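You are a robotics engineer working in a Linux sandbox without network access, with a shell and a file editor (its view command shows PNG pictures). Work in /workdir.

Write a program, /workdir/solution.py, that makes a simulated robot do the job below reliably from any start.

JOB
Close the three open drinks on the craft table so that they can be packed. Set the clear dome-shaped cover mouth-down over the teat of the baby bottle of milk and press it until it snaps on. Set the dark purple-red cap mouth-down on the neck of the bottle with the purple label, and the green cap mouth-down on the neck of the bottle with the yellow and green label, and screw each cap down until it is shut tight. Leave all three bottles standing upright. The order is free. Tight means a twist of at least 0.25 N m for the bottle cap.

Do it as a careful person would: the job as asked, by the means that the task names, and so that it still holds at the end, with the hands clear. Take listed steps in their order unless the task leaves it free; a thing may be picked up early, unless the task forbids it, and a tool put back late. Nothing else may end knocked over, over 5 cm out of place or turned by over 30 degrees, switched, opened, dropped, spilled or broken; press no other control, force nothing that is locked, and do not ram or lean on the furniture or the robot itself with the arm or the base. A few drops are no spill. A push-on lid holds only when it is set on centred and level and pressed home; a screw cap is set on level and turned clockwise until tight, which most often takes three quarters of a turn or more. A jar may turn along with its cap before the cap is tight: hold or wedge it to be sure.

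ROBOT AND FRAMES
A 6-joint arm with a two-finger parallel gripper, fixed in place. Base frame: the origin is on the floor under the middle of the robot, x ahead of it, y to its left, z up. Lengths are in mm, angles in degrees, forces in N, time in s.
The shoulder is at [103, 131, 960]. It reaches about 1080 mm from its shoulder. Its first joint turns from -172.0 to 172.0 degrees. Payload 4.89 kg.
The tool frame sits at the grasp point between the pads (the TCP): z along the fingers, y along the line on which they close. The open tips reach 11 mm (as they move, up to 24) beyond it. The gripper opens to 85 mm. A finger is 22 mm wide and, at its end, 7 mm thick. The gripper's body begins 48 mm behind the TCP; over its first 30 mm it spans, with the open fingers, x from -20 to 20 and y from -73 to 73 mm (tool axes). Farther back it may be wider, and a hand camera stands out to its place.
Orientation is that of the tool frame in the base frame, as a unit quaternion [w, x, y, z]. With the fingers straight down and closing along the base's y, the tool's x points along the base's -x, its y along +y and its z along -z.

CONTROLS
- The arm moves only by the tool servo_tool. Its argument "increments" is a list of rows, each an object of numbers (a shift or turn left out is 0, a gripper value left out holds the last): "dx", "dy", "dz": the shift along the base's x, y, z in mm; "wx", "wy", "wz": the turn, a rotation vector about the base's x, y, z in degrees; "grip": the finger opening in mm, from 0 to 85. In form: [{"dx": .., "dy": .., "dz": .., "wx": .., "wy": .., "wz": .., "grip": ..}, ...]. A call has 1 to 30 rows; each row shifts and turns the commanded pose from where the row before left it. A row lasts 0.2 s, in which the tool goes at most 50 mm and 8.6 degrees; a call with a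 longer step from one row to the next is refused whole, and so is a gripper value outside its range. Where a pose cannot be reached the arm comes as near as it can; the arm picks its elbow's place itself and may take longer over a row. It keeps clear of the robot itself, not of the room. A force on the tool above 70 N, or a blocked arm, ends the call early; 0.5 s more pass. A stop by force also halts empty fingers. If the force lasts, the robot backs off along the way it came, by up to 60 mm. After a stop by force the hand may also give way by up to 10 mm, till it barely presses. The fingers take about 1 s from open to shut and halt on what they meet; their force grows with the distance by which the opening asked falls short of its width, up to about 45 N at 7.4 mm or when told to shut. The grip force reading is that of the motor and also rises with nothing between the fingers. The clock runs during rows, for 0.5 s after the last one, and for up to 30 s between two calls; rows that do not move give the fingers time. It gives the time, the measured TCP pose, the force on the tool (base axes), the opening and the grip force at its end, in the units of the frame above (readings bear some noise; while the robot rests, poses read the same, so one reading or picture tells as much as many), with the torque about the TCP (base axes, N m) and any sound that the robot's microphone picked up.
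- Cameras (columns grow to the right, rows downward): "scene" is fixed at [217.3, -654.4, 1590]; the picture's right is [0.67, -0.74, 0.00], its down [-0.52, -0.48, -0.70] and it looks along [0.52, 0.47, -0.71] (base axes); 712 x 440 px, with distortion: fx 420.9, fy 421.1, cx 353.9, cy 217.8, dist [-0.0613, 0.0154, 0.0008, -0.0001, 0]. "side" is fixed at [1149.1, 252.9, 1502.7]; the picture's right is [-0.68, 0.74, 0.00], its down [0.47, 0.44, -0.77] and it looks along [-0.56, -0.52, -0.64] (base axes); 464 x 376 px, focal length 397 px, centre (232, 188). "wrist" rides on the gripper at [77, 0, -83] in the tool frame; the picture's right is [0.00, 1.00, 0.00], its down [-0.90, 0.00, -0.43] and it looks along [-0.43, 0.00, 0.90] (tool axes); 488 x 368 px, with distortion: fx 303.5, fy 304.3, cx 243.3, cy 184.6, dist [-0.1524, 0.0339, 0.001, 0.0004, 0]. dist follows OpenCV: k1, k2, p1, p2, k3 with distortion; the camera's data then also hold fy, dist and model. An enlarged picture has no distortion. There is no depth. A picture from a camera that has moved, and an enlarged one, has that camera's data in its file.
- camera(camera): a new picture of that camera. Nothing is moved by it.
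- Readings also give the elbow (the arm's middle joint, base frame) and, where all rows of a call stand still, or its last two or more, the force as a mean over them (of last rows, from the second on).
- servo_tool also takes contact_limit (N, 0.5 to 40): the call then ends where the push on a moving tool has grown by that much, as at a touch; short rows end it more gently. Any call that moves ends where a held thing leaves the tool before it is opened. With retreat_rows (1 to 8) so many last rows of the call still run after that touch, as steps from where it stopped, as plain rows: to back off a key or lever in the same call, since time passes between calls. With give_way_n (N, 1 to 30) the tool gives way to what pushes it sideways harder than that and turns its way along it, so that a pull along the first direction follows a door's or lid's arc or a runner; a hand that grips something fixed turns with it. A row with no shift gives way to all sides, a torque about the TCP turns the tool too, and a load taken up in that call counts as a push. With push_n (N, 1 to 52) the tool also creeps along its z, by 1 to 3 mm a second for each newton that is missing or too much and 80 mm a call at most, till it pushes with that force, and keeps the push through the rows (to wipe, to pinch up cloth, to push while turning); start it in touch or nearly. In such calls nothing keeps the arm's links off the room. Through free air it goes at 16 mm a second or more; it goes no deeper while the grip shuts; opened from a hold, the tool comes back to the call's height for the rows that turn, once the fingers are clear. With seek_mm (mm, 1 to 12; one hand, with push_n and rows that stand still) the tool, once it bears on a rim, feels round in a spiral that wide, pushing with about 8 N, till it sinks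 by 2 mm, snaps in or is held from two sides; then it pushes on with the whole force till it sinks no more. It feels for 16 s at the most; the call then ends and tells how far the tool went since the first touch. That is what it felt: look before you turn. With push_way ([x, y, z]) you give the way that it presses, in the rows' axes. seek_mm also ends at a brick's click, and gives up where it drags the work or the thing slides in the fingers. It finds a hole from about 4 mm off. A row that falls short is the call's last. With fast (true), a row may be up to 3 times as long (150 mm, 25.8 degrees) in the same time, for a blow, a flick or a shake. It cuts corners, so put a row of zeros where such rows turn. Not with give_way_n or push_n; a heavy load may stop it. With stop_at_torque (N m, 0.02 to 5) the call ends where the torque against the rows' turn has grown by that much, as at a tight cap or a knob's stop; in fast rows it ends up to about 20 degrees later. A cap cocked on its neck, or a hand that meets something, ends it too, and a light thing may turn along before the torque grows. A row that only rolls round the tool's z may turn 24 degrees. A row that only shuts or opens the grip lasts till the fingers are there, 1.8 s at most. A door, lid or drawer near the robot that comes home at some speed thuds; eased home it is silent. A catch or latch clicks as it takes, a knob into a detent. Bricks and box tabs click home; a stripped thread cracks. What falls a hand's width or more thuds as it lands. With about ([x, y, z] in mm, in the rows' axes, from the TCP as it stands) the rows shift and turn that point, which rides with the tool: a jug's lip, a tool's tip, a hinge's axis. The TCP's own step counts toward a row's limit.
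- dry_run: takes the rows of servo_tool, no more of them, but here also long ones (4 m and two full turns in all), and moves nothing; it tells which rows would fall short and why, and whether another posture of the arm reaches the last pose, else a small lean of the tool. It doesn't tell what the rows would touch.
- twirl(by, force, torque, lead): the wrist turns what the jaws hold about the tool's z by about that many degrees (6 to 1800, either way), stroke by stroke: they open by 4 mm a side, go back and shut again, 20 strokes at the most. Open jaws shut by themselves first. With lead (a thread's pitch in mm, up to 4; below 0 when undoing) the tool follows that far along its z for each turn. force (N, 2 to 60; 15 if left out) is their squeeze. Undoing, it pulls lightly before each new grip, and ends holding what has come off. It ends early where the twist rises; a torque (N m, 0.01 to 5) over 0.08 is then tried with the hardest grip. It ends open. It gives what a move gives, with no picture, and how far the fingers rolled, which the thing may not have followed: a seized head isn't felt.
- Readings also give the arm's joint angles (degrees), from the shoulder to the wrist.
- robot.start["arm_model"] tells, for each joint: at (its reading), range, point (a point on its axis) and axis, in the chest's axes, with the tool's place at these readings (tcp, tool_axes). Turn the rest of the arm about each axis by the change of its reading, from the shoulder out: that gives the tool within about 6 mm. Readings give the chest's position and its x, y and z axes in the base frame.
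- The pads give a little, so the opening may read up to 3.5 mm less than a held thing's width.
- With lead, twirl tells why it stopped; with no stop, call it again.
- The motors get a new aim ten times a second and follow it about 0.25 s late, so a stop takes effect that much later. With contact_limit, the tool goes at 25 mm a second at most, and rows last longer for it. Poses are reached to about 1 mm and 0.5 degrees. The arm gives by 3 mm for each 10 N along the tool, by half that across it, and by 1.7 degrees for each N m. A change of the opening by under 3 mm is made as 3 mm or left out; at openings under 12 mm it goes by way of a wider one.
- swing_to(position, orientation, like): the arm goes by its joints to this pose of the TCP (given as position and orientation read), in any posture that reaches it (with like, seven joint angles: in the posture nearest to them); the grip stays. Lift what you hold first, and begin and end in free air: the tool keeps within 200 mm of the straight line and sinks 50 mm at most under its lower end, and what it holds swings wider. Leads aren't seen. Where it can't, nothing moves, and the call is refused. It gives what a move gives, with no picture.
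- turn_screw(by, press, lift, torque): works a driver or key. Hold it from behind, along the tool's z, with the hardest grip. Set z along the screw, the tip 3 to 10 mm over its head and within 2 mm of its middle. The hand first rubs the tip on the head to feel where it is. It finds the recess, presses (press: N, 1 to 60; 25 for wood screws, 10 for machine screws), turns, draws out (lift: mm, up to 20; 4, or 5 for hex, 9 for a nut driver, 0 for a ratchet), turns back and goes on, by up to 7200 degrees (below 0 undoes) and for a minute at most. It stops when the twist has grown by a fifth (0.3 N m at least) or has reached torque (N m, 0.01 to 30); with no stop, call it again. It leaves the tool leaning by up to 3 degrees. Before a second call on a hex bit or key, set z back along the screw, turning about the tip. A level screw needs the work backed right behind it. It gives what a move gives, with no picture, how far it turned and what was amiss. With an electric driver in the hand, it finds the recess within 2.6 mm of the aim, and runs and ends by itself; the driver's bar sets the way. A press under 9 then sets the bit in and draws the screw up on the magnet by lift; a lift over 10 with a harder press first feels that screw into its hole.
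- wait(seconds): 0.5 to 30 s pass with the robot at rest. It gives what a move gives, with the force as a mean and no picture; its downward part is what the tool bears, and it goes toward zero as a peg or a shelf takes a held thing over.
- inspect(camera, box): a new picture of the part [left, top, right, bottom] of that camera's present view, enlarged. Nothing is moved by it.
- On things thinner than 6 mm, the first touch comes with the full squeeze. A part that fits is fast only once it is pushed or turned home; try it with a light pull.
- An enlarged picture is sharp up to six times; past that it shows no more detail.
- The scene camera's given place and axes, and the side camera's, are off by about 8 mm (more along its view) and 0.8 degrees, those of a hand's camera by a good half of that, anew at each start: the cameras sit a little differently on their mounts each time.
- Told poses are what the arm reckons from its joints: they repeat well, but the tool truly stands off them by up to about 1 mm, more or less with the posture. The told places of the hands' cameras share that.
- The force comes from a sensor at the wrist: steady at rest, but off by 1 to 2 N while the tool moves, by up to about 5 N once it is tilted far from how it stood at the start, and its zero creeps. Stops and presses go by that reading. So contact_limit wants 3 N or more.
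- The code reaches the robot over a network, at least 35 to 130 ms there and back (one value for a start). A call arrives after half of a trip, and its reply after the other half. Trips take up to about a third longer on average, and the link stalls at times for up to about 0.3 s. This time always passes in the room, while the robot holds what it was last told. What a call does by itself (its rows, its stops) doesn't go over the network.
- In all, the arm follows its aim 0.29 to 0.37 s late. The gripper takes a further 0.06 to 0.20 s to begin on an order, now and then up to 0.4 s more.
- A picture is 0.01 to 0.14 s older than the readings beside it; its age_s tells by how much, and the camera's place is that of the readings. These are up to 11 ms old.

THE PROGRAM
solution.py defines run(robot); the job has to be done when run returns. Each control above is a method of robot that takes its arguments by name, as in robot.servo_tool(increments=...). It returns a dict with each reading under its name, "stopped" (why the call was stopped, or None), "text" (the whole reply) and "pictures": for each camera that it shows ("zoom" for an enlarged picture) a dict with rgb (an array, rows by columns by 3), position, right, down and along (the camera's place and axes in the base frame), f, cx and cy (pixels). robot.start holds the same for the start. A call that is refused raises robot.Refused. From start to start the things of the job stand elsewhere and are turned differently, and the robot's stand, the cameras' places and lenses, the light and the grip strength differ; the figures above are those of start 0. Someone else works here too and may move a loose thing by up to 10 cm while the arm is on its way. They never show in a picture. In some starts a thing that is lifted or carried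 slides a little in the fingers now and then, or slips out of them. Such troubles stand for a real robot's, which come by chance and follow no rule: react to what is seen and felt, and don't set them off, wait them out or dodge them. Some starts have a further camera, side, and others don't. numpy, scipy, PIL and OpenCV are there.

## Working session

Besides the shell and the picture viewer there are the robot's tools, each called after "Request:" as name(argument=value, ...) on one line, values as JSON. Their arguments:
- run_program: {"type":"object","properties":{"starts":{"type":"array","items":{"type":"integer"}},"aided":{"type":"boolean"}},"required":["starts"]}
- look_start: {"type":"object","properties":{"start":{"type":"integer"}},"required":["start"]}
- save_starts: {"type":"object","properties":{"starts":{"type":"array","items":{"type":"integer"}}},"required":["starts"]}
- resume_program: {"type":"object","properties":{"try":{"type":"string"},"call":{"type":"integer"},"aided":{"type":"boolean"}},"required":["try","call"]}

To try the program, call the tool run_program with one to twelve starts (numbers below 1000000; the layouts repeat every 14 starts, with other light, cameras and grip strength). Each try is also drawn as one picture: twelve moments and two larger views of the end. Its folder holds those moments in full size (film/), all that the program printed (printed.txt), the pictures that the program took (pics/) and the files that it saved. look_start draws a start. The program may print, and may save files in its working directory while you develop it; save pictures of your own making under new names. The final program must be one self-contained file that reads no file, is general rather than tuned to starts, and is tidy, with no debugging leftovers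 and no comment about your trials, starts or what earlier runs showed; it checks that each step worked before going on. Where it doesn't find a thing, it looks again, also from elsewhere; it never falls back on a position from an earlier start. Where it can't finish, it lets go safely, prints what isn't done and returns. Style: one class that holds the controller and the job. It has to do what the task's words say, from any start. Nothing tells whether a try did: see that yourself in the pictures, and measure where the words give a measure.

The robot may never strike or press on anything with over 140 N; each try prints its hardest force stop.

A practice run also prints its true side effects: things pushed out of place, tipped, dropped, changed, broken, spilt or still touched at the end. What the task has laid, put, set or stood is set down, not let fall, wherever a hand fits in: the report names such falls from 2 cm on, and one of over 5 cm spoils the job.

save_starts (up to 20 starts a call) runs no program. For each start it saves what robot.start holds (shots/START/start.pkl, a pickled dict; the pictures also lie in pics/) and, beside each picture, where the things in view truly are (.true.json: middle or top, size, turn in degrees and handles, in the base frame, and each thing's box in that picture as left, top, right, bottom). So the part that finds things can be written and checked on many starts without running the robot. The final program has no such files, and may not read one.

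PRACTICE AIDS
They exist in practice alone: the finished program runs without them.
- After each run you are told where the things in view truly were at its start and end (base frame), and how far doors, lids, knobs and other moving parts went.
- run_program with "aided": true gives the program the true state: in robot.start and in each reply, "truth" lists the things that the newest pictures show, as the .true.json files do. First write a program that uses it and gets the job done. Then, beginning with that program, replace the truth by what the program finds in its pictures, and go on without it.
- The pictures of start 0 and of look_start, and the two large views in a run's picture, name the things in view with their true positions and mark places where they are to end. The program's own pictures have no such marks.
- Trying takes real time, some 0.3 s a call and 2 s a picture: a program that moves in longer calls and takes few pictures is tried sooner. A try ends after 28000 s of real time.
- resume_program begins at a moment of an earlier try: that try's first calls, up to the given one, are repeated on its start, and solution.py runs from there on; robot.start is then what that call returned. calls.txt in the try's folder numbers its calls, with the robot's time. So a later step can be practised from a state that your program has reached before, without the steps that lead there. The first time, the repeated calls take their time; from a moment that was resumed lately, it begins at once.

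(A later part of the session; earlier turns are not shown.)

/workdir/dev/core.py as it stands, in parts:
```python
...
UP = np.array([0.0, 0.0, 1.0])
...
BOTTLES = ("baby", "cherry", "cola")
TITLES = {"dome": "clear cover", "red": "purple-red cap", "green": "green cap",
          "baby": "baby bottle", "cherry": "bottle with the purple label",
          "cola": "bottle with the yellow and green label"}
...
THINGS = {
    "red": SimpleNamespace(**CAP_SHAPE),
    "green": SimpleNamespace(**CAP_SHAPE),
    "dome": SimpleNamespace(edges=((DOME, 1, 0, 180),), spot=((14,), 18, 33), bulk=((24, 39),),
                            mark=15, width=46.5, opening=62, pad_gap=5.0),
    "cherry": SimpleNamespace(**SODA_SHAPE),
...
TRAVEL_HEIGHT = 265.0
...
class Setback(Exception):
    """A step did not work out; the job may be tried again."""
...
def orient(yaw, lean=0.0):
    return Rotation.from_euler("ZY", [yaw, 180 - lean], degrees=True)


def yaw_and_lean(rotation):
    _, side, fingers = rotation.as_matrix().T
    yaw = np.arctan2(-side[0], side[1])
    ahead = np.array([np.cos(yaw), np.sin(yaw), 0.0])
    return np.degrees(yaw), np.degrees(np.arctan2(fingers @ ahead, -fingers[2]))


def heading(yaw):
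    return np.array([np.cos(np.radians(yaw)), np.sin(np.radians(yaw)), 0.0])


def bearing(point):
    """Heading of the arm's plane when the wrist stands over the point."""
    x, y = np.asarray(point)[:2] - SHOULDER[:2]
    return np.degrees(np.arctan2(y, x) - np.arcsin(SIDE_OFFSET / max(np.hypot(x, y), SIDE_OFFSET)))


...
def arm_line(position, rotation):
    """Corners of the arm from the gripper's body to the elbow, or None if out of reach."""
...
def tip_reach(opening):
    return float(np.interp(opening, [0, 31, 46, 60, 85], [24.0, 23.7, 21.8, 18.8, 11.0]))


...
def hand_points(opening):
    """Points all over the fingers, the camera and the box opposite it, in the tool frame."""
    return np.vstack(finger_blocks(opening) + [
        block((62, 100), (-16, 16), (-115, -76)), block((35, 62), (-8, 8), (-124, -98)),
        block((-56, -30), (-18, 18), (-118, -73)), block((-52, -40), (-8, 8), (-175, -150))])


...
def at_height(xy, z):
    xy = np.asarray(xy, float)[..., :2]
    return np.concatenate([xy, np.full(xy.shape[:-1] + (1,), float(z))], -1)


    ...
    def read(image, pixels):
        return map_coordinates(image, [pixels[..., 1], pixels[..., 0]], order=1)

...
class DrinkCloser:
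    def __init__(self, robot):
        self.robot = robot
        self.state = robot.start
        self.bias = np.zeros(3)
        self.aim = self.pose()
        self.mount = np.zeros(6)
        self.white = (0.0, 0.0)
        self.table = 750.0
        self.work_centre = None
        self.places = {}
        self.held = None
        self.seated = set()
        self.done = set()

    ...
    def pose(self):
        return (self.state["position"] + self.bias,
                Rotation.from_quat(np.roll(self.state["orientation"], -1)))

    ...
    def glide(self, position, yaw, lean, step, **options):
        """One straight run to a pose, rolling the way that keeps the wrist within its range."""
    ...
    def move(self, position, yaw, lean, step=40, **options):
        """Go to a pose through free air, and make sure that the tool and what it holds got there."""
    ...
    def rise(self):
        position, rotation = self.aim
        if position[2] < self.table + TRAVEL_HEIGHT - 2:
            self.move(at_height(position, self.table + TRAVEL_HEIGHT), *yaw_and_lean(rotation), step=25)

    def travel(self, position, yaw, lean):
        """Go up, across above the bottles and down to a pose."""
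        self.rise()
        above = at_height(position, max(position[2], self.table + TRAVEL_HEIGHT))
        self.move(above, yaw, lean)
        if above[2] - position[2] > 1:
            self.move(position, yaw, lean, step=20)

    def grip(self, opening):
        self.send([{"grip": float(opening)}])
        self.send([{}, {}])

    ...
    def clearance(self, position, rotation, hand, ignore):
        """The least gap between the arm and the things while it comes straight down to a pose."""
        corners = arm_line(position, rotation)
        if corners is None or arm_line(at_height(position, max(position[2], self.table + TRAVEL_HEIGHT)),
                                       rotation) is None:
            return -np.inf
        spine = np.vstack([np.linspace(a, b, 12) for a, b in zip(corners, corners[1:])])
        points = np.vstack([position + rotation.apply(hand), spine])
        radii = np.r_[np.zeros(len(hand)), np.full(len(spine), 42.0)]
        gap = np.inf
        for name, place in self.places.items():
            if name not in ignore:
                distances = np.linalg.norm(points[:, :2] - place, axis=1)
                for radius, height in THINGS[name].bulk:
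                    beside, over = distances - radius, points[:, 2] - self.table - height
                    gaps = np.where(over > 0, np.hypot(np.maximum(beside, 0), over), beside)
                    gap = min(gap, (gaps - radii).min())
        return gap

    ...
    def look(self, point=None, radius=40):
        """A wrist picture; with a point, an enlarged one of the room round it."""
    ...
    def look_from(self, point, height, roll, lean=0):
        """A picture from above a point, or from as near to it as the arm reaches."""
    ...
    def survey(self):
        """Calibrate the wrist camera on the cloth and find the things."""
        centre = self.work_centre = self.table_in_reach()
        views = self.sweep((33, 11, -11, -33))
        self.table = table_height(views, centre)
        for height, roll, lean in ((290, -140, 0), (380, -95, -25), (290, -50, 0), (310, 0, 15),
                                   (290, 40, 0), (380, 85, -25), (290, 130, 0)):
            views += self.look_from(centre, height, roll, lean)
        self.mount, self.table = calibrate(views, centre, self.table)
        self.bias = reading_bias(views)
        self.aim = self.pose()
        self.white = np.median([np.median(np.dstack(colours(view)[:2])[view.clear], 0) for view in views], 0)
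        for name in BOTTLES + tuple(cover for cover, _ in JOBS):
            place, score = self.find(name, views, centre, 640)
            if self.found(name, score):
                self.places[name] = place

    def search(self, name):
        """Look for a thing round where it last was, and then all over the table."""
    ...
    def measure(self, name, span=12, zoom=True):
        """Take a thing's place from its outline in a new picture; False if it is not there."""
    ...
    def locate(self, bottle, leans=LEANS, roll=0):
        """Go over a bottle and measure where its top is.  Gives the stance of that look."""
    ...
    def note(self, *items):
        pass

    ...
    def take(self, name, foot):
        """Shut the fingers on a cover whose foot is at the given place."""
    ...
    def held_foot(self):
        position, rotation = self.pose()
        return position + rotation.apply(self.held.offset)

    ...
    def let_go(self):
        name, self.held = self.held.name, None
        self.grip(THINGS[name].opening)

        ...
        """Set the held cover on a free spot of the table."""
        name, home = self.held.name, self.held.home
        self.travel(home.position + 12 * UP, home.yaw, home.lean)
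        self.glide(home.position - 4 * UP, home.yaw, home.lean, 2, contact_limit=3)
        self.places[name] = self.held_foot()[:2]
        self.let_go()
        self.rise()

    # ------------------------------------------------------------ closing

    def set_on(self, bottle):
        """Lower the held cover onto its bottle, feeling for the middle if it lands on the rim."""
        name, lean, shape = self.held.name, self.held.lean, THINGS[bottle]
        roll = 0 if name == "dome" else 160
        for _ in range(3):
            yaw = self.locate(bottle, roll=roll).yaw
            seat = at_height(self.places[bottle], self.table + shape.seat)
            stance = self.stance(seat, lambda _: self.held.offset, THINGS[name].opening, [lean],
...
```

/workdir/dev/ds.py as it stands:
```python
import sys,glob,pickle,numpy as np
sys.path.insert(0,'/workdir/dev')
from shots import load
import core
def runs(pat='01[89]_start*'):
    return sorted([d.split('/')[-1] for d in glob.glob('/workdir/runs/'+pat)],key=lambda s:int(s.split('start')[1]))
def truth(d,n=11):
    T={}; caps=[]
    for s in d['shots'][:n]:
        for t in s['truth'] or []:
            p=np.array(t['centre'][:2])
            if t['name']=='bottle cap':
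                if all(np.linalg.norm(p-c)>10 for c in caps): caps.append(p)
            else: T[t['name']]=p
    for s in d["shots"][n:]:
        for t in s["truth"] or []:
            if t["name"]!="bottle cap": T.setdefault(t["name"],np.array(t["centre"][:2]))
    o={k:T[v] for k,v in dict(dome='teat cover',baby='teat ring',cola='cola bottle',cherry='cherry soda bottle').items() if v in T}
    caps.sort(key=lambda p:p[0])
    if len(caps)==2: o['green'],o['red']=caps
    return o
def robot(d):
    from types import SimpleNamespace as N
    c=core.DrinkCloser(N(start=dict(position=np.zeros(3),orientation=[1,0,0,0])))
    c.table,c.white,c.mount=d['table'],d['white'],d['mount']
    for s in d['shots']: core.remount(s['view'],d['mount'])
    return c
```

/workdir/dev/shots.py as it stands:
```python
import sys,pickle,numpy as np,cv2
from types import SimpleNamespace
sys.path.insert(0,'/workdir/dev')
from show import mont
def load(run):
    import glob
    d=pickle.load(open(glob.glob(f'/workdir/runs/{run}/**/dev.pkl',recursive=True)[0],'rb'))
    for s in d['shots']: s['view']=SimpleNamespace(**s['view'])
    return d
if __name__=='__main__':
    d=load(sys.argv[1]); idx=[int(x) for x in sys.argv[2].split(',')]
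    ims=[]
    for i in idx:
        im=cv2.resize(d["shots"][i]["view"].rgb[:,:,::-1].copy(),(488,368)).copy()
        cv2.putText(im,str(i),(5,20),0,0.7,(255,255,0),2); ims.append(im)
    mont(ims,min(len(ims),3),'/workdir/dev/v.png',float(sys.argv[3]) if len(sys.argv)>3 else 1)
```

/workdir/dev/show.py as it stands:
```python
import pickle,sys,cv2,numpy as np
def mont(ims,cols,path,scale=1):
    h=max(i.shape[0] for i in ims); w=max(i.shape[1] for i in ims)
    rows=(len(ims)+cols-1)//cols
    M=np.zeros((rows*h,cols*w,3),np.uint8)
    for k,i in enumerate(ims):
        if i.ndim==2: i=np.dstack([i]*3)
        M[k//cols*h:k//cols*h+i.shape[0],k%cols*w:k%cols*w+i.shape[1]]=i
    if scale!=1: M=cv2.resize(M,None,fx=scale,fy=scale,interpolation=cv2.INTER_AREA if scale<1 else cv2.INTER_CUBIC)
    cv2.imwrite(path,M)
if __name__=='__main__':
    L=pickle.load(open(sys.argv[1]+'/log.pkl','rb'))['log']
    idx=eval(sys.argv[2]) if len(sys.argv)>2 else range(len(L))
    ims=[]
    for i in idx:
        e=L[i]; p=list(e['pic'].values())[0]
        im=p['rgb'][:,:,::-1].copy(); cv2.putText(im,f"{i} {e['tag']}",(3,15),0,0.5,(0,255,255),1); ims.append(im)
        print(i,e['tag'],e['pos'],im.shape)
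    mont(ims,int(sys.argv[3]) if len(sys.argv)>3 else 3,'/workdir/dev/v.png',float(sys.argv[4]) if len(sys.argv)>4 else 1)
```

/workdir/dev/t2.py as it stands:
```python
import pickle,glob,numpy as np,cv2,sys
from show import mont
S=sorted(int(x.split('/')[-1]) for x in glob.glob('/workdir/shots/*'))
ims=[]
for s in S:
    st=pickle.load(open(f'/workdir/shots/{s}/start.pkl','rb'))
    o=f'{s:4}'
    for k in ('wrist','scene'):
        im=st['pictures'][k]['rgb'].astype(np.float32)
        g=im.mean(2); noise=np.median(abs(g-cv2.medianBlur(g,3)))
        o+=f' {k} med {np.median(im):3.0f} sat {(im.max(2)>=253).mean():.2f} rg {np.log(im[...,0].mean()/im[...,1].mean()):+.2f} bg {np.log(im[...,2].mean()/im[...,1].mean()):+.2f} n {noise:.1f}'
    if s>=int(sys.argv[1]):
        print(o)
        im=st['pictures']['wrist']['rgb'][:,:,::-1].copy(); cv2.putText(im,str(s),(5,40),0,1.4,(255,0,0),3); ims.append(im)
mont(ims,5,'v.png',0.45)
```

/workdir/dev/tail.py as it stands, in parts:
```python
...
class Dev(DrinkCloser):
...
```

```bash
cd /workdir/dev && python t2.py 42 | awk '{printf "%s:%s/%s(%s,%s) ", $1,$4,$6,$8,$10} END {print ""}'
```

```text
42:127/0.00(+0.05,-0.05) 43:154/0.00(+0.04,-0.08) 44:110/0.00(+0.09,-0.13) 45:144/0.00(+0.05,-0.05) 46:155/0.00(+0.03,-0.01) 47:135/0.00(+0.04,-0.05) 48:127/0.00(+0.08,-0.07) 49:141/0.00(+0.05,-0.08) 50:152/0.00(+0.07,-0.10) 51:152/0.00(+0.08,-0.11) 52:120/0.00(+0.01,-0.04) 53:115/0.00(+0.02,-0.01) 54:125/0.00(+0.05,-0.06) 55:115/0.00(+0.07,-0.12) 56:178/0.00(+0.04,-0.06) 57:127/0.00(+0.11,-0.09) 58:123/0.00(+0.02,-0.06) 59:155/0.00(+0.00,-0.00) 60:111/0.00(+0.09,-0.08) 61:147/0.00(+0.08,-0.10) 62:136/0.00(+0.07,-0.08) 63:139/0.00(+0.03,-0.08) 64:115/0.00(+0.09,-0.12) 65:146/0.00(+0.02,-0.03) 66:158/0.00(+0.01,-0.03) 67:139/0.00(+0.02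,-0.03) 68:145/0.00(+0.09,-0.13) 69:152/0.00(+0.05,-0.07) 70:133/0.00(+0.10,-0.08) 71:128/0.00(+0.04,-0.08) 72:152/0.00(+0.05,-0.10) 73:114/0.00(+0.04,-0.04) 74:113/0.00(+0.01,+0.01) 75:145/0.00(+0.05,-0.11) 76:111/0.00(+0.05,-0.07) 77:166/0.00(+0.06,-0.08) 78:127/0.00(+0.03,-0.03) 79:141/0.00(+0.06,-0.10) 80:150/0.00(+0.07,-0.09) 81:106/0.00(+0.06,-0.13) 
```

```bash
cd /workdir/dev && cat > t3.py <<'EOF'
from ds import *
for r in runs():
    d=load(r); first={}; out=[]
    for i,s in enumerate(d['shots']):
        for t in s['truth'] or []:
            n=t['name']; p=np.array(t['centre'])
            if n in('bottle cap','teat ring'): continue
            if n in first and np.linalg.norm((p-first[n])[:2])>12 and abs(p[2]-first[n][2])<10: out.append((n,i,round(s['t']),(p-first[n]).round().tolist())); first[n]=p
            first.setdefault(n,p)
    caps=[]
    for i,s in enumerate(d['shots']):
        for t in s['truth'] or []:
            p=np.array(t['centre'])
            if t['name']=='bottle cap' and p[2]<775 and all(np.linalg.norm(p-c[1])>8 for c in caps): caps.append((i,p,t['tilt']))
    print(r[4:],out,[(c[0],c[1].tolist(),c[2]) for c in caps] if len(caps)>2 else '', open(f'/workdir/runs/{r}/log.txt').read().count('slipped out'))
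EOF
python t3.py
```

```text
start2 []  0
start3 [('yarn bundle', 45, 376, [155.0, 33.0, -3.0]), ('yarn bundle', 46, 424, [-155.0, -33.0, 3.0]), ('yarn bundle', 47, 428, [155.0, 33.0, -3.0])]  0
start5 [('yarn bundle', 43, 388, [156.0, 33.0, -3.0]), ('yarn bundle', 45, 441, [-156.0, -33.0, 3.0])]  0
start6 [('craft leaflet', 11, 54, [127.0, 170.0, -6.0]), ('craft leaflet', 12, 59, [-127.0, -170.0, 6.0]), ('craft leaflet', 12, 59, [127.0, 170.0, -6.0]), ('craft leaflet', 13, 67, [-127.0, -170.0, 6.0]), ('craft leaflet', 13, 67, [127.0, 170.0, -6.0]), ('craft leaflet', 15, 76, [-127.0, -170.0, 6.0]), ('craft leaflet', 20, 113, [127.0, 170.0, -6.0]), ('craft leaflet', 21, 115, [-127.0, -170.0, 6.0]), ('craft leaflet', 21, 115, [127.0, 170.0, -6.0])]  0
start7 [('craft leaflet', 11, 49, [127.0, 169.0, -6.0]), ('craft leaflet', 12, 56, [-127.0, -169.0, 6.0]), ('craft leaflet', 12, 56, [127.0, 169.0, -6.0]), ('craft leaflet', 14, 63, [-127.0, -169.0, 6.0]), ('craft leaflet', 18, 89, [127.0, 169.0, -6.0]), ('craft leaflet', 19, 91, [-127.0, -169.0, 6.0]), ('craft leaflet', 19, 91, [127.0, 169.0, -6.0])]  0
start8 [('teat cover', 19, 94, [102.0, 72.0, -1.0])]  1
start9 []  0
start10 [('instruction sheet', 44, 379, [-319.0, -716.0, -7.0])]  0
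start11 []  0
start12 []  0
start13 [] [(1, [622.0, -198.0, 758.0], 0), (2, [481.0, -339.0, 758.0], 0), (39, [438.0, -468.0, 758.0], 0)] 1
start14 [('craft leaflet', 11, 52, [127.0, 170.0, -6.0]), ('craft leaflet', 12, 56, [-127.0, -170.0, 6.0]), ('craft leaflet', 12, 56, [127.0, 170.0, -6.0]), ('craft leaflet', 13, 63, [-127.0, -170.0, 6.0]), ('craft leaflet', 13, 63, [127.0, 170.0, -6.0]), ('craft leaflet', 14, 67, [-127.0, -170.0, 6.0]), ('craft leaflet', 20, 98, [127.0, 170.0, -6.0]), ('craft leaflet', 21, 100, [-127.0, -170.0, 6.0]), ('craft leaflet', 21, 100, [127.0, 170.0, -6.0]), ('craft leaflet', 22, 122, [-127.0, -170.0, 6.0])]  0
start15 []  0
start16 []  0
start17 [] [(2, [587.0, -233.0, 758.0], 0), (3, [445.0, -375.0, 758.0], 0), (42, [415.0, -485.0, 758.0], 0)] 1
start18 [('craft leaflet', 19, 96, [127.0, 170.0, -6.0]), ('yarn bundle', 44, 408, [156.0, 34.0, -3.0]), ('yarn bundle', 45, 452, [-156.0, -34.0, 3.0]), ('yarn bundle', 46, 454, [156.0, 34.0, -3.0]), ('yarn bundle', 47, 493, [-156.0, -34.0, 3.0])]  0
start19 []  0
start20 []  0
start21 [('craft leaflet', 11, 50, [127.0, 170.0, -6.0]), ('craft leaflet', 12, 56, [-127.0, -170.0, 6.0]), ('craft leaflet', 12, 56, [127.0, 170.0, -6.0]), ('craft leaflet', 14, 63, [-127.0, -170.0, 6.0]), ('craft leaflet', 19, 91, [127.0, 170.0, -6.0]), ('craft leaflet', 20, 92, [-127.0, -170.0, 6.0]), ('craft leaflet', 20, 92, [127.0, 170.0, -6.0])]  0
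start22 []  0
```

```bash
cd /workdir/runs && for r in 018_* 019_*; do echo -n "${r#01?_}: "; grep -h "in-hand truth\| take \|slipped" $r/log.txt | python3 -c "
import sys,re,ast
out=[];ref=None;name=None
for l in sys.stdin:
    if ' take ' in l: name=l.split(' take ')[1].split()[0]; ref=None
    elif 'slipped' in l: out.append(name+' DROP')
    else:
        m=re.search(r'truth (\[.*?\]) (\S+)',l); p=ast.literal_eval(m.group(1)); t=m.group(2)
        if ref is None: ref=p
        else:
            d=[round(a-b,1) for a,b in zip(p,ref)]
            if abs(d[2])>0.9 or abs(d[0])>2.3 or t!='0': out.append(f'{name} {d} t{t}')
print(out)"; done; grep -v "turn \|measure" 019_start19/log.txt | sed -n 1,60p | cut -c1-170
```

```text
start10: []
start2: ['dome [0.4, -0.6, -1.0] t0']
start3: ['green [-1.4, 1.0, -3.2] t1']
start5: []
start6: []
start7: ['dome [0.1, 0.4, -1.0] t0']
start8: ['dome DROP']
start9: ['dome [-0.0, -0.5, -1.1] t1', 'green [-1.5, 0.7, 0.4] t1']
start11: ['dome [-0.3, -0.9, 0.7] t1']
start12: ['dome [0.1, -0.4, 5.0] t0', 'red [-0.8, -0.4, 1.1] t0']
start13: ['dome [0.7, 0.5, 2.0] t0', 'green DROP']
start14: []
start15: ['red [-0.9, 0.5, 0.7] t1']
start16: ['dome [-0.2, 0.0, 0.0] t1']
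start17: ['dome [-0.1, 0.8, 0.9] t1', 'green DROP']
start18: ['dome [-0.9, -0.5, -0.2] t1', 'green [0.8, 1.2, 0.1] t1']
start19: ['red [-1.7, 0.9, -6.3] t0']
start20: ['green [2.1, 3.2, -1.3] t1']
start21: ['red [-0.7, 1.6, -0.1] t1']
start22: []
[32 c23 #10] survey [0.66, -0.39, 0.0] [693.92, -194.5] [2.27, 3.79, 5.29, 0.03, -0.17, -0.1] 749.85 [0.05, -0.06] {'baby': [762.0, -14.0], 'cherry': [694.0, -146.0], 'co
[61 c35 #13] stance dome {'position': [801.92, -90.5, 776.55], 'yaw': -17.28, 'lean': 0, 'gap': 10.1, 'merit': 10.1}
[83 c47 #16] take dome 37.2 27.9 [-0.0, 0.0, 26.95] 0.0
[83 c48 #17] held dome [6.79, -2.17, 22.24] 0.72 [-0.0, 0.0, 26.95]
[83 c48 #17]    in-hand truth [0.53, 0.15, 7.8] 0 -44.0 -17
[91 c54 #19] held dome [7.06, -2.41, 21.61] 0.75 [-0.0, 0.0, 26.95]
[91 c54 #19]    in-hand truth [0.31, 0.16, 7.6] 0 -38.0 -12
[101 c60 #19] peck dome -0.6 [0.02, -0.04, -0.6] True
[103 c61 #19] EVENT snap None [759.7, -13.9, 923.0] 42.5
[103 c61 #19] press 12 [759.7, -13.9, 923.0] [-2.5, 0.4, 11.5] snap
[124 c77 #23] stance red {'position': [657.92, -234.5, 777.03], 'yaw': -68.46, 'lean': 0, 'gap': 17.96, 'merit': 13.65}
[146 c90 #26] take red 31.2 30.8 [0.29, -0.0, 27.15] 0.0
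[146 c91 #27] held red [6.25, -2.21, 23.26] 1.0 [0.29, -0.0, 27.15]
[146 c91 #27]    in-hand truth [1.09, -0.26, 18.0] 0 -45.0 -69
[158 c96 #29] held red [6.35, -2.2, 16.82] 1.0 [0.29, -0.0, 27.15]
[158 c96 #29]    in-hand truth [-0.56, 0.62, 11.7] 0 161.0 135
[173 c106 #29] peck red -3.6 [-0.5, 0.17, -3.6] False
[182 c112 #29] way [-4.16, -7.76, 0.0] 8.29
[197 c123 #29] peck red -4.0 [-0.33, 0.38, -4.0] False
[205 c129 #29] way [7.36, -0.12, 0.0] 7.58
[220 c140 #29] peck red -4.1 [-0.2, -0.28, -4.1] False
[229 c146 #29] way [-8.23, 5.66, 0.0] 9.37
[244 c157 #29] peck red -3.3 [0.22, 0.53, -3.3] False
[252 c163 #29] way [-32.65, 3.95, 0.0] 6.99
Setback: the bottle with the purple label is not to be found.
[310 c194 #41] EVENT None stopped in row 7: the force on the tool passed its limit at  [661.6, -236.9, 957.4] 30.8
Traceback (most recent call last):
  File "solution.py", line 1012, in run
    self.close(name, bottle)
    ~~~~~~~~~~^^^^^^^^^^^^^^
  File "solution.py", line 999, in close
    self.set_on(bottle)
    ~~~~~~~~~~~^^^^^^^^
  File "solution.py", line 809, in set_on
    yaw = self.locate(bottle, roll=roll).yaw
          ~~~~~~~~~~~^^^^^^^^^^^^^^^^^^^
  File "solution.py", line 706, in locate
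    self.search(bottle)
    ~~~~~~~~~~~^^^^^^^^
  File "solution.py", line 676, in search
    raise Setback(f"the {TITLES[name]} is not to be found")
<run_path>.Setback: the bottle with the purple label is not to be found

During handling of the above exception, another exception occurred:

Traceback (most recent call last):
  File "solution.py", line 1078, in run
    try: d.run()
         ~~~~~^^
  File "solution.py", line 1017, in run
    self.put_down()
    ~~~~~~~~~~~~~^^
  File "solution.py", line 796, in put_down
    self.travel(home.position + 12 * UP, home.yaw, home.lean)
    ~~~~~~~~~~~^^^^^^^^^^^^^^^^^^^^^^^^^^^^^^^^^^^^^^^^^^^^^^
  File "solution.py", line 496, in travel
    self.move(position, yaw, lean, step=20)
    ~~~~~~~~~^^^^^^^^^^^^^^^^^^^^^^^^^^^^^^
  File "solution.py", line 469, in move
    raise Setback("the hand met something on its way")
```

```bash
cd /workdir/dev && cp core.py core_v019.py && python - <<'EOF'
s=open('core.py').read()
s=s.replace('''        radii = np.r_[np.zeros(len(hand)), np.full(len(spine), 42.0)]
        gap = np.inf
''','''        radii = np.r_[np.zeros(len(hand)), np.full(len(spine), 42.0)]
        behind = np.r_[hand[:, 2] < -30, np.ones(len(spine), bool)]
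        gap = (points[:, 2] - radii)[behind].min() - self.table - 5
''')
s=s.replace('''        self.places = {}
''','''        self.places = {}
        self.free_spots = []
''')
s=s.replace('''                self.places[name] = place

    def search''','''                self.places[name] = place

    def search''')
s=s.replace('''    # ------------------------------------------------------------ closing
''','''    def free_stance(self, name, offset, lean):
        """A pose in which the held cover is on a free spot and the hand on the robot's side of it."""
        thing, hand, best = THINGS[name], hand_points(THINGS[name].opening), None
        for first, second in itertools.combinations_with_replacement(self.free_spots, 2):
            spot = at_height((first + second) / 2, self.table + thing.width / 2 - 3)
            room = min([np.linalg.norm(spot[:2] - place) for other, place in self.places.items()
                        if other != name] + [120])
            for roll in range(-160, 161, 20):
                yaw = bearing(spot) + roll
                position = spot - orient(yaw, lean).apply(offset)
                gap = self.clearance(position, orient(yaw, lean), hand, [name])
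                merit = min(gap, 14) + room / 6 + 0.3 * lean * np.cos(np.radians(roll))
                if gap > 1 and room > 70 and (best is None or merit > best.merit):
                    best = SimpleNamespace(position=position, yaw=yaw, lean=lean, merit=merit)
        return best

    def turn_over(self, name, middle, axis):
        """Take a fallen cover across its width, tilt it toward upright and set it down again."""
        thing, hand = THINGS[name], hand_points(THINGS[name].opening)
        offset = np.array([0, 0, tip_reach(thing.width) - 6])
        ends = [end for end in (self.free_stance(name, offset, lean) for lean in (-56, -48, 32, 42)) if end]
        best = None
        along = np.degrees(np.arctan2(axis[1], axis[0]))
        for yaw in along + (np.arange(0, 360, 15) if abs(axis[2]) > 0.8 else np.array([0, 180, -12, 12, 168, 192])):
            for lean in range(-48, 41, 8):
                rotation = orient(yaw, lean)
                position = middle - rotation.apply(offset)
                position[2] = max(position[2], self.table + 2.5 - rotation.apply(hand)[:, 2].min())
                gap = self.clearance(position, rotation, hand, [name])
                for end in ends if gap > 1 else []:
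                    upright = (orient(0, end.lean) * rotation.inv()).apply(axis)[2]
                    merit = min(gap, 14) - 0.4 * abs(lean) - np.degrees(np.arccos(np.clip(upright, -1, 1)))
                    if best is None or merit > best.merit:
                        best = SimpleNamespace(position=position, yaw=yaw, lean=lean, end=end, merit=merit)
        self.note("turn_over", best)
        if best is None:
            raise Setback(f"there is no room for the hand at the fallen {TITLES[name]}")
        self.grip(thing.opening + 8)
        self.travel(best.position + 45 * UP, best.yaw, best.lean)
        self.move(best.position, best.yaw, best.lean, step=5, contact_limit=6)
        self.take(name, middle)
        end = best.end
        self.travel(end.position + 35 * UP, end.yaw, end.lean)
        self.glide(end.position - 12 * UP, end.yaw, end.lean, 2.5, contact_limit=3)
        self.places[name] = self.held_foot()[:2]
        self.let_go()
        self.rise()

    # ------------------------------------------------------------ closing
''')
open('core.py','w').write(s)
EOF
cat > e3.py <<'EOF'

def tl(d,name):
    d.look()
    ts=[t for t in d.robot.truth if ('cap' in t['name'] or 'cover' in t['name'])]
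    t=min(ts,key=lambda t:np.linalg.norm(np.array(t['centre'][:2])-d.places[name]))
    d.note('truth',name,t['centre'],t['tilt'],t['yaw'],t['size']); return t
def photos(d,name):
    d.grip(85)
    for roll,lean in ((-120,0),(0,0),(120,0),(-60,20),(60,20),(165,20)):
        p=at_height(d.places[name],d.table+15); yaw=bearing(p)+roll
        way=orient(yaw,lean).apply([-0.43,0,0.9]); eye=p-way*(330/-way[2])
        pos=eye-orient(yaw,lean).apply([77,0,-83]); pos[2]=max(pos[2],d.table+TRAVEL_HEIGHT)
        if arm_line(pos,orient(yaw,lean)) is None: continue
        d.travel(pos,yaw,lean); t=tl(d,name); d.places[name]=np.array(t['centre'][:2]); d.look(np.array(t['centre']),50)
def exp(d):
    d.survey()
    d.free_spots=[d.places[k] for k in('dome','red','green')]
    for b in BOTTLES: d.locate(b)
    for name in ('red','dome','green'):
        d.look_from(d.places[name],265,0); d.measure(name)
        photos(d,name)
        d.turn_over(name,at_height(d.places[name],d.table+THINGS[name].mark),-UP)
        yaw,lean=yaw_and_lean(d.aim[1])
        photos(d,name)
        if name=='green':
            t=tl(d,name)
            d.turn_over(name,np.array(t['centre']),heading(yaw)*(1 if lean>0 else -1)*-1)
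            photos(d,name)
Dev.run=exp
EOF
cd .. && cat dev/core.py dev/tail.py dev/e3.py > solution.py
```

```text
(no output)
```

Request:
run_program(starts=[5], aided=true)

```text
start 5: the program ran to its end; ended at 428 s after 228 calls; force stops 0; side effects: none; picture: runs/023_start5/film.png
truly, at the start (base frame, mm): teat ring middle [759.0, -14.0, 898.0], turned -175.0 degrees; cherry soda bottle middle [697.0, -144.0, 856.0], turned -4.0 degrees; cola bottle middle [806.0, -419.0, 856.0], turned -62.0 degrees; baby bottle middle [759.0, -14.0, 817.0], turned -174.0 degrees; teat cover middle [799.0, -92.0, 769.0], turned -45.0 degrees; bottle cap middle [658.0, -233.0, 758.0], turned -45.0 degrees
truly, at the end (base frame, mm): teat ring middle [759.0, -14.0, 898.0], turned -175.0 degrees; cherry soda bottle middle [697.0, -144.0, 856.0], turned -4.0 degrees; cola bottle middle [806.0, -419.0, 856.0], turned -62.0 degrees; bottle cap middle [514.0, -376.0, 758.0], turned 115.0 degrees; bottle cap middle [591.0, -306.0, 766.0], turned 67.0 degrees

RESULT [] 427.8
```

```bash
cd /workdir && cut -c1-260 runs/023_start5/log.txt | awk '!($4=="truth" && $6$7$8==last){print} {last=$6$7$8}'
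```

```text
[30 c22 #10] survey [-1.01, 0.05, 0.0] [751.04, -275.22] [-1.22, 0.48, 8.48, 0.19, -0.09, 0.23] 749.47 [0.08, -0.07] {'baby': [759.0, -15.0], 'cherry': [695.0, -151.0], 'cola': [799.0, -415.0], 'dome': [799.0, -91.0], 'red': [655.0, -231.0], 'green': [515.0, -
[48 c25 #11] measure baby [758.35, -13.34, 749.47] 0.93
[52 c28 #12] measure cherry [696.19, -143.42, 749.47] 0.84
[55 c30 #13] measure cola [805.55, -417.71, 749.47] 0.95
[58 c33 #15] measure red [656.27, -232.89, 749.47] 0.88
[64 c37 #16] truth red [658.0, -233.0, 758.0] 0 -45.0 [32.0, 32.0, 17.0]
[86 c51 #25] turn_over {'position': [646.64, -233.0, 775.41], 'yaw': 0.0, 'lean': 40, 'end': {'position': [571.53, -297.55, 771.95], 'yaw': -202.78, 'lean': -56, 'merit': 44.4}, 'merit': -86.0}
[101 c58 #25] take red 31.1 44.1 [2.66, -0.0, 21.14] 40.0
[131 c70 #26] truth red [591.0, -306.0, 766.0] 90 67.0 [32.0, 32.0, 17.0]
[158 c88 #37] measure dome [798.06, -91.2, 749.47] 1.0
[165 c92 #38] truth dome [799.0, -92.0, 769.0] 0 -45.0 [47.0, 47.0, 39.0]
[186 c106 #47] turn_over {'position': [803.16, -99.2, 777.78], 'yaw': 120.0, 'lean': 32, 'end': {'position': [642.39, -228.22, 778.49], 'yaw': -193.35, 'lean': -56, 'merit': 43.98}, 'merit': -90.88}
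[203 c113 #47] take dome 36.0 39.2 [0.38, -0.0, 16.35] 32.0
[237 c126 #48] truth dome [650.0, -228.0, 768.0] 99 91.0 [47.0, 47.0, 39.0]
[262 c143 #59] measure green [515.23, -374.22, 749.47] 0.82
[268 c147 #60] truth green [516.0, -375.0, 758.0] 0 -45.0 [32.0, 32.0, 17.0]
[290 c161 #69] turn_over {'position': [527.36, -375.0, 775.41], 'yaw': -180.0, 'lean': 40, 'end': {'position': [502.71, -367.32, 771.95], 'yaw': -212.64, 'lean': -56, 'merit': 44.79}, 'merit': -86.0}
[309 c168 #69] take green 31.1 43.5 [1.97, 0.0, 21.46] 40.0
[338 c180 #70] truth green [522.0, -378.0, 766.0] 88 -121.0 [32.0, 32.0, 17.0]
[360 c195 #80] turn_over {'position': [514.11, -372.95, 780.99], 'yaw': 327.36, 'lean': 32, 'end': {'position': [502.71, -367.32, 771.95], 'yaw': -212.64, 'lean': -56, 'merit': 44.79}, 'merit': -0.8}
[375 c202 #80] take green 31.7 43.7 [-0.06, -0.0, 17.81] 32.0
[406 c214 #81] truth green [514.0, -376.0, 758.0] 0 115.0 [32.0, 32.0, 17.0]
```

```bash
cd /workdir && python - <<'EOF'
import sys; sys.path.insert(0,'dev')
from shots import load
d=load('023_start5')
print([i for i,s in enumerate(d['shots']) if not s['view'].dist.any()])
EOF
python dev/shots.py 023_start5 17,27,29,31,33,35,49,51,53,55,57,71 0.7
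```

```text
[11, 12, 13, 15, 17, 19, 21, 23, 25, 27, 29, 31, 33, 35, 37, 39, 41, 43, 45, 47, 49, 51, 53, 55, 57, 59, 61, 63, 65, 67, 69, 71, 73, 75, 77, 79, 82, 84, 86, 88, 90]
```

View /workdir/dev/v.png

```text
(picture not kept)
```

```bash
cd /workdir && python - <<'EOF'
import sys; sys.path.insert(0,'dev')
from shots import load
import numpy as np
d=load('023_start5')
for i in (27,49,71,82):
    print(i,[t for t in d['shots'][i]['truth'] if 'cap' in t['name'] or 'cover' in t['name']])
EOF
grep -n "def turn_over\|def free_stance" dev/core.py; tail -5 runs/023_start5/calls.txt
```

```text
27 [{'name': 'bottle cap', 'centre': [591.0, -306.0, 766.0], 'size': [32.0, 32.0, 17.0], 'yaw': 67.0, 'tilt': 90, 'foot_top_z': [744.0, 788.0]}, {'name': 'bottle cap', 'centre': [516.0, -375.0, 758.0], 'size': [32.0, 32.0, 17.0], 'yaw': -45.0, 'tilt': 0, 'foot_top_z': [750.0, 767.0]}, {'name': 'teat cover', 'centre': [799.0, -92.0, 769.0], 'size': [47.0, 47.0, 39.0], 'yaw': -45.0, 'tilt': 0, 'foot_top_z': [750.0, 789.0]}]
49 [{'name': 'teat cover', 'centre': [650.0, -228.0, 768.0], 'size': [47.0, 47.0, 39.0], 'yaw': 91.0, 'tilt': 99, 'foot_top_z': [735.0, 802.0]}, {'name': 'bottle cap', 'centre': [591.0, -306.0, 766.0], 'size': [32.0, 32.0, 17.0], 'yaw': 67.0, 'tilt': 90, 'foot_top_z': [744.0, 788.0]}, {'name': 'bottle cap', 'centre': [516.0, -375.0, 758.0], 'size': [32.0, 32.0, 17.0], 'yaw': -45.0, 'tilt': 0, 'foot_top_z': [750.0, 767.0]}]
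71 [{'name': 'bottle cap', 'centre': [591.0, -306.0, 766.0], 'size': [32.0, 32.0, 17.0], 'yaw': 67.0, 'tilt': 90, 'foot_top_z': [744.0, 788.0]}, {'name': 'bottle cap', 'centre': [522.0, -378.0, 766.0], 'size': [32.0, 32.0, 17.0], 'yaw': -121.0, 'tilt': 88, 'foot_top_z': [743.0, 788.0]}, {'name': 'teat cover', 'centre': [650.0, -228.0, 768.0], 'size': [47.0, 47.0, 39.0], 'yaw': 91.0, 'tilt': 99, 'foot_top_z': [735.0, 802.0]}]
82 [{'name': 'bottle cap', 'centre': [591.0, -306.0, 766.0], 'size': [32.0, 32.0, 17.0], 'yaw': 67.0, 'tilt': 90, 'foot_top_z': [744.0, 788.0]}, {'name': 'bottle cap', 'centre': [514.0, -376.0, 758.0], 'size': [32.0, 32.0, 17.0], 'yaw': 115.0, 'tilt': 0, 'foot_top_z': [750.0, 767.0]}, {'name': 'teat cover', 'centre': [650.0, -228.0, 768.0], 'size': [47.0, 47.0, 39.0], 'yaw': 91.0, 'tilt': 99, 'foot_top_z': [735.0, 802.0]}]
804:    def free_stance(self, name, offset, lean):
820:    def turn_over(self, name, middle, axis):
224 423.2 s camera
225 423.2 s inspect
226 427.8 s servo_tool
227 427.9 s camera
228 428.0 s inspect
```

```bash
cd /workdir && cat > dev/res.py <<'EOF'
import sys,re,ast,numpy as np
sys.path.insert(0,'/workdir/dev')
from shots import load
run=sys.argv[1]; d=load(run)
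l=[x for x in open(f'/workdir/runs/{run}/log.txt') if ' survey ' in x][0]
bias,centre=re.findall(r'\[[^\]]*\]',l.split(' survey ')[1])[:2]
print(f'''
def restore(d):
    d.bias=np.array({bias}); d.work_centre=np.array({centre}); d.mount=np.array({np.round(d['mount'],4).tolist()}); d.table={float(d['table'])}; d.white=np.array({np.round(d['white'],4).tolist()})
    d.places={{k:np.array(v) for k,v in {l[l.index('{'):].strip()}.items()}}
    d.free_spots=[d.places[k] for k in('dome','red','green') if k in d.places]
    d.aim=d.pose(); d.look()
''')
EOF
python dev/res.py 023_start5 > dev/r.py
sed -n '1,/^def exp/p' dev/e3.py | head -n -1 > dev/e4.py
cat >> dev/e4.py <<'EOF'
def exp(d):
    restore(d)
    d.places.update(red=np.array([591.,-306]),dome=np.array([650.,-228]),green=np.array([514.,-376]))
    d.free_spots=[d.places['red']]
    d.turn_over('red',np.array([591,-306,766.]),-heading(157))
    photos(d,'red')
    d.free_spots=[np.array([655.,-231])]
    d.turn_over('dome',np.array([650,-228,769.]),-heading(170)*0.988+0.156*UP)
    photos(d,'dome')
    d.free_spots=[d.places['green']]
    d.turn_over('green',np.array([514,-376,758.]),-UP)
    yaw,lean=yaw_and_lean(d.aim[1]); t=tl(d,'green')
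    d.turn_over('green',np.array(t['centre']),heading(yaw)*np.sign(lean))
    photos(d,'green')
Dev.run=exp
EOF
cat dev/core.py dev/tail.py dev/r.py dev/e4.py > solution.py
```

```text
(no output)
```

Request:
resume_program(try="023_start5", call=228, aided=true)

```text
start 5: the program ran to its end; ended at 671 s after 118 calls; force stops 0; side effects: none; picture: runs/024_start5/film.png
truly, at the start (base frame, mm): teat ring middle [759.0, -14.0, 898.0], turned -175.0 degrees; cherry soda bottle middle [697.0, -144.0, 856.0], turned -4.0 degrees; cola bottle middle [806.0, -419.0, 856.0], turned -62.0 degrees; baby bottle middle [759.0, -14.0, 817.0], turned -174.0 degrees; teat cover middle [799.0, -92.0, 769.0], turned -45.0 degrees; bottle cap middle [658.0, -233.0, 758.0], turned -45.0 degrees
truly, at the end (base frame, mm): teat ring middle [759.0, -14.0, 898.0], turned -175.0 degrees; cherry soda bottle middle [697.0, -144.0, 856.0], turned -4.0 degrees; cola bottle middle [806.0, -419.0, 856.0], turned -62.0 degrees; bottle cap middle [509.0, -371.0, 758.0], turned 32.0 degrees; bottle cap middle [592.0, -307.0, 758.0], turned 20.0 degrees

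RESULT [] 671.0
```

```bash
cd /workdir && cut -c1-260 runs/024_start5/log.txt | awk '!($4=="truth" && $6$7$8==last){print} {last=$6$7$8}'; python - <<'EOF'
import sys; sys.path.insert(0,'dev')
from shots import load
d=load('024_start5')
print([i for i,s in enumerate(d['shots']) if not s['view'].dist.any()])
EOF
```

```text
[428 c1 #0] turn_over {'position': [599.62, -309.66, 780.99], 'yaw': 157.0, 'lean': 32, 'end': {'position': [577.47, -300.37, 771.95], 'yaw': -202.58, 'lean': -56, 'merit': 43.97}, 'merit': -2.91}
[448 c9 #0] take red 31.7 43.4 [-0.2, -0.0, 17.53] 32.0
[473 c20 #1] truth red [592.0, -307.0, 758.0] 180 20.0 [32.0, 32.0, 17.0]
[496 c35 #10] turn_over {'position': [647.82, -228.08, 784.54], 'yaw': 182.0, 'lean': -8, 'end': {'position': [642.34, -228.0, 778.49], 'yaw': -193.34, 'lean': -56, 'merit': 42.99}, 'merit': -33.49}
[517 c43 #10] take dome 36.4 43.3 [-0.94, -0.0, 16.13] -8.0
[541 c54 #11] truth dome [654.0, -227.0, 770.0] 142 135.0 [47.0, 47.0, 39.0]
[563 c68 #20] turn_over {'position': [525.36, -376.0, 775.41], 'yaw': -180.0, 'lean': 40, 'end': {'position': [501.68, -368.07, 771.95], 'yaw': -212.77, 'lean': -56, 'merit': 45.02}, 'merit': -86.0}
[582 c75 #20] take green 31.7 44.0 [3.61, -0.0, 21.25] 40.0
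[605 c84 #21] truth green [520.0, -381.0, 766.0] 90 57.0 [32.0, 32.0, 17.0]
[605 c84 #21] turn_over {'position': [527.88, -386.07, 780.99], 'yaw': 147.23, 'lean': 32, 'end': {'position': [501.68, -368.07, 771.95], 'yaw': -212.77, 'lean': -56, 'merit': 45.02}, 'merit': -0.8}
[620 c91 #21] take green 31.7 43.6 [-0.54, -0.0, 18.52] 32.0
[648 c103 #22] truth green [509.0, -371.0, 758.0] 180 32.0 [32.0, 32.0, 17.0]
[2, 4, 6, 8, 10, 12, 14, 16, 18, 20, 23, 25, 27, 29, 31]
```

```bash
cd /workdir && python dev/shots.py 024_start5 2,4,8,12,14,16,18,20,23 0.7
```

```text
(no output)
```

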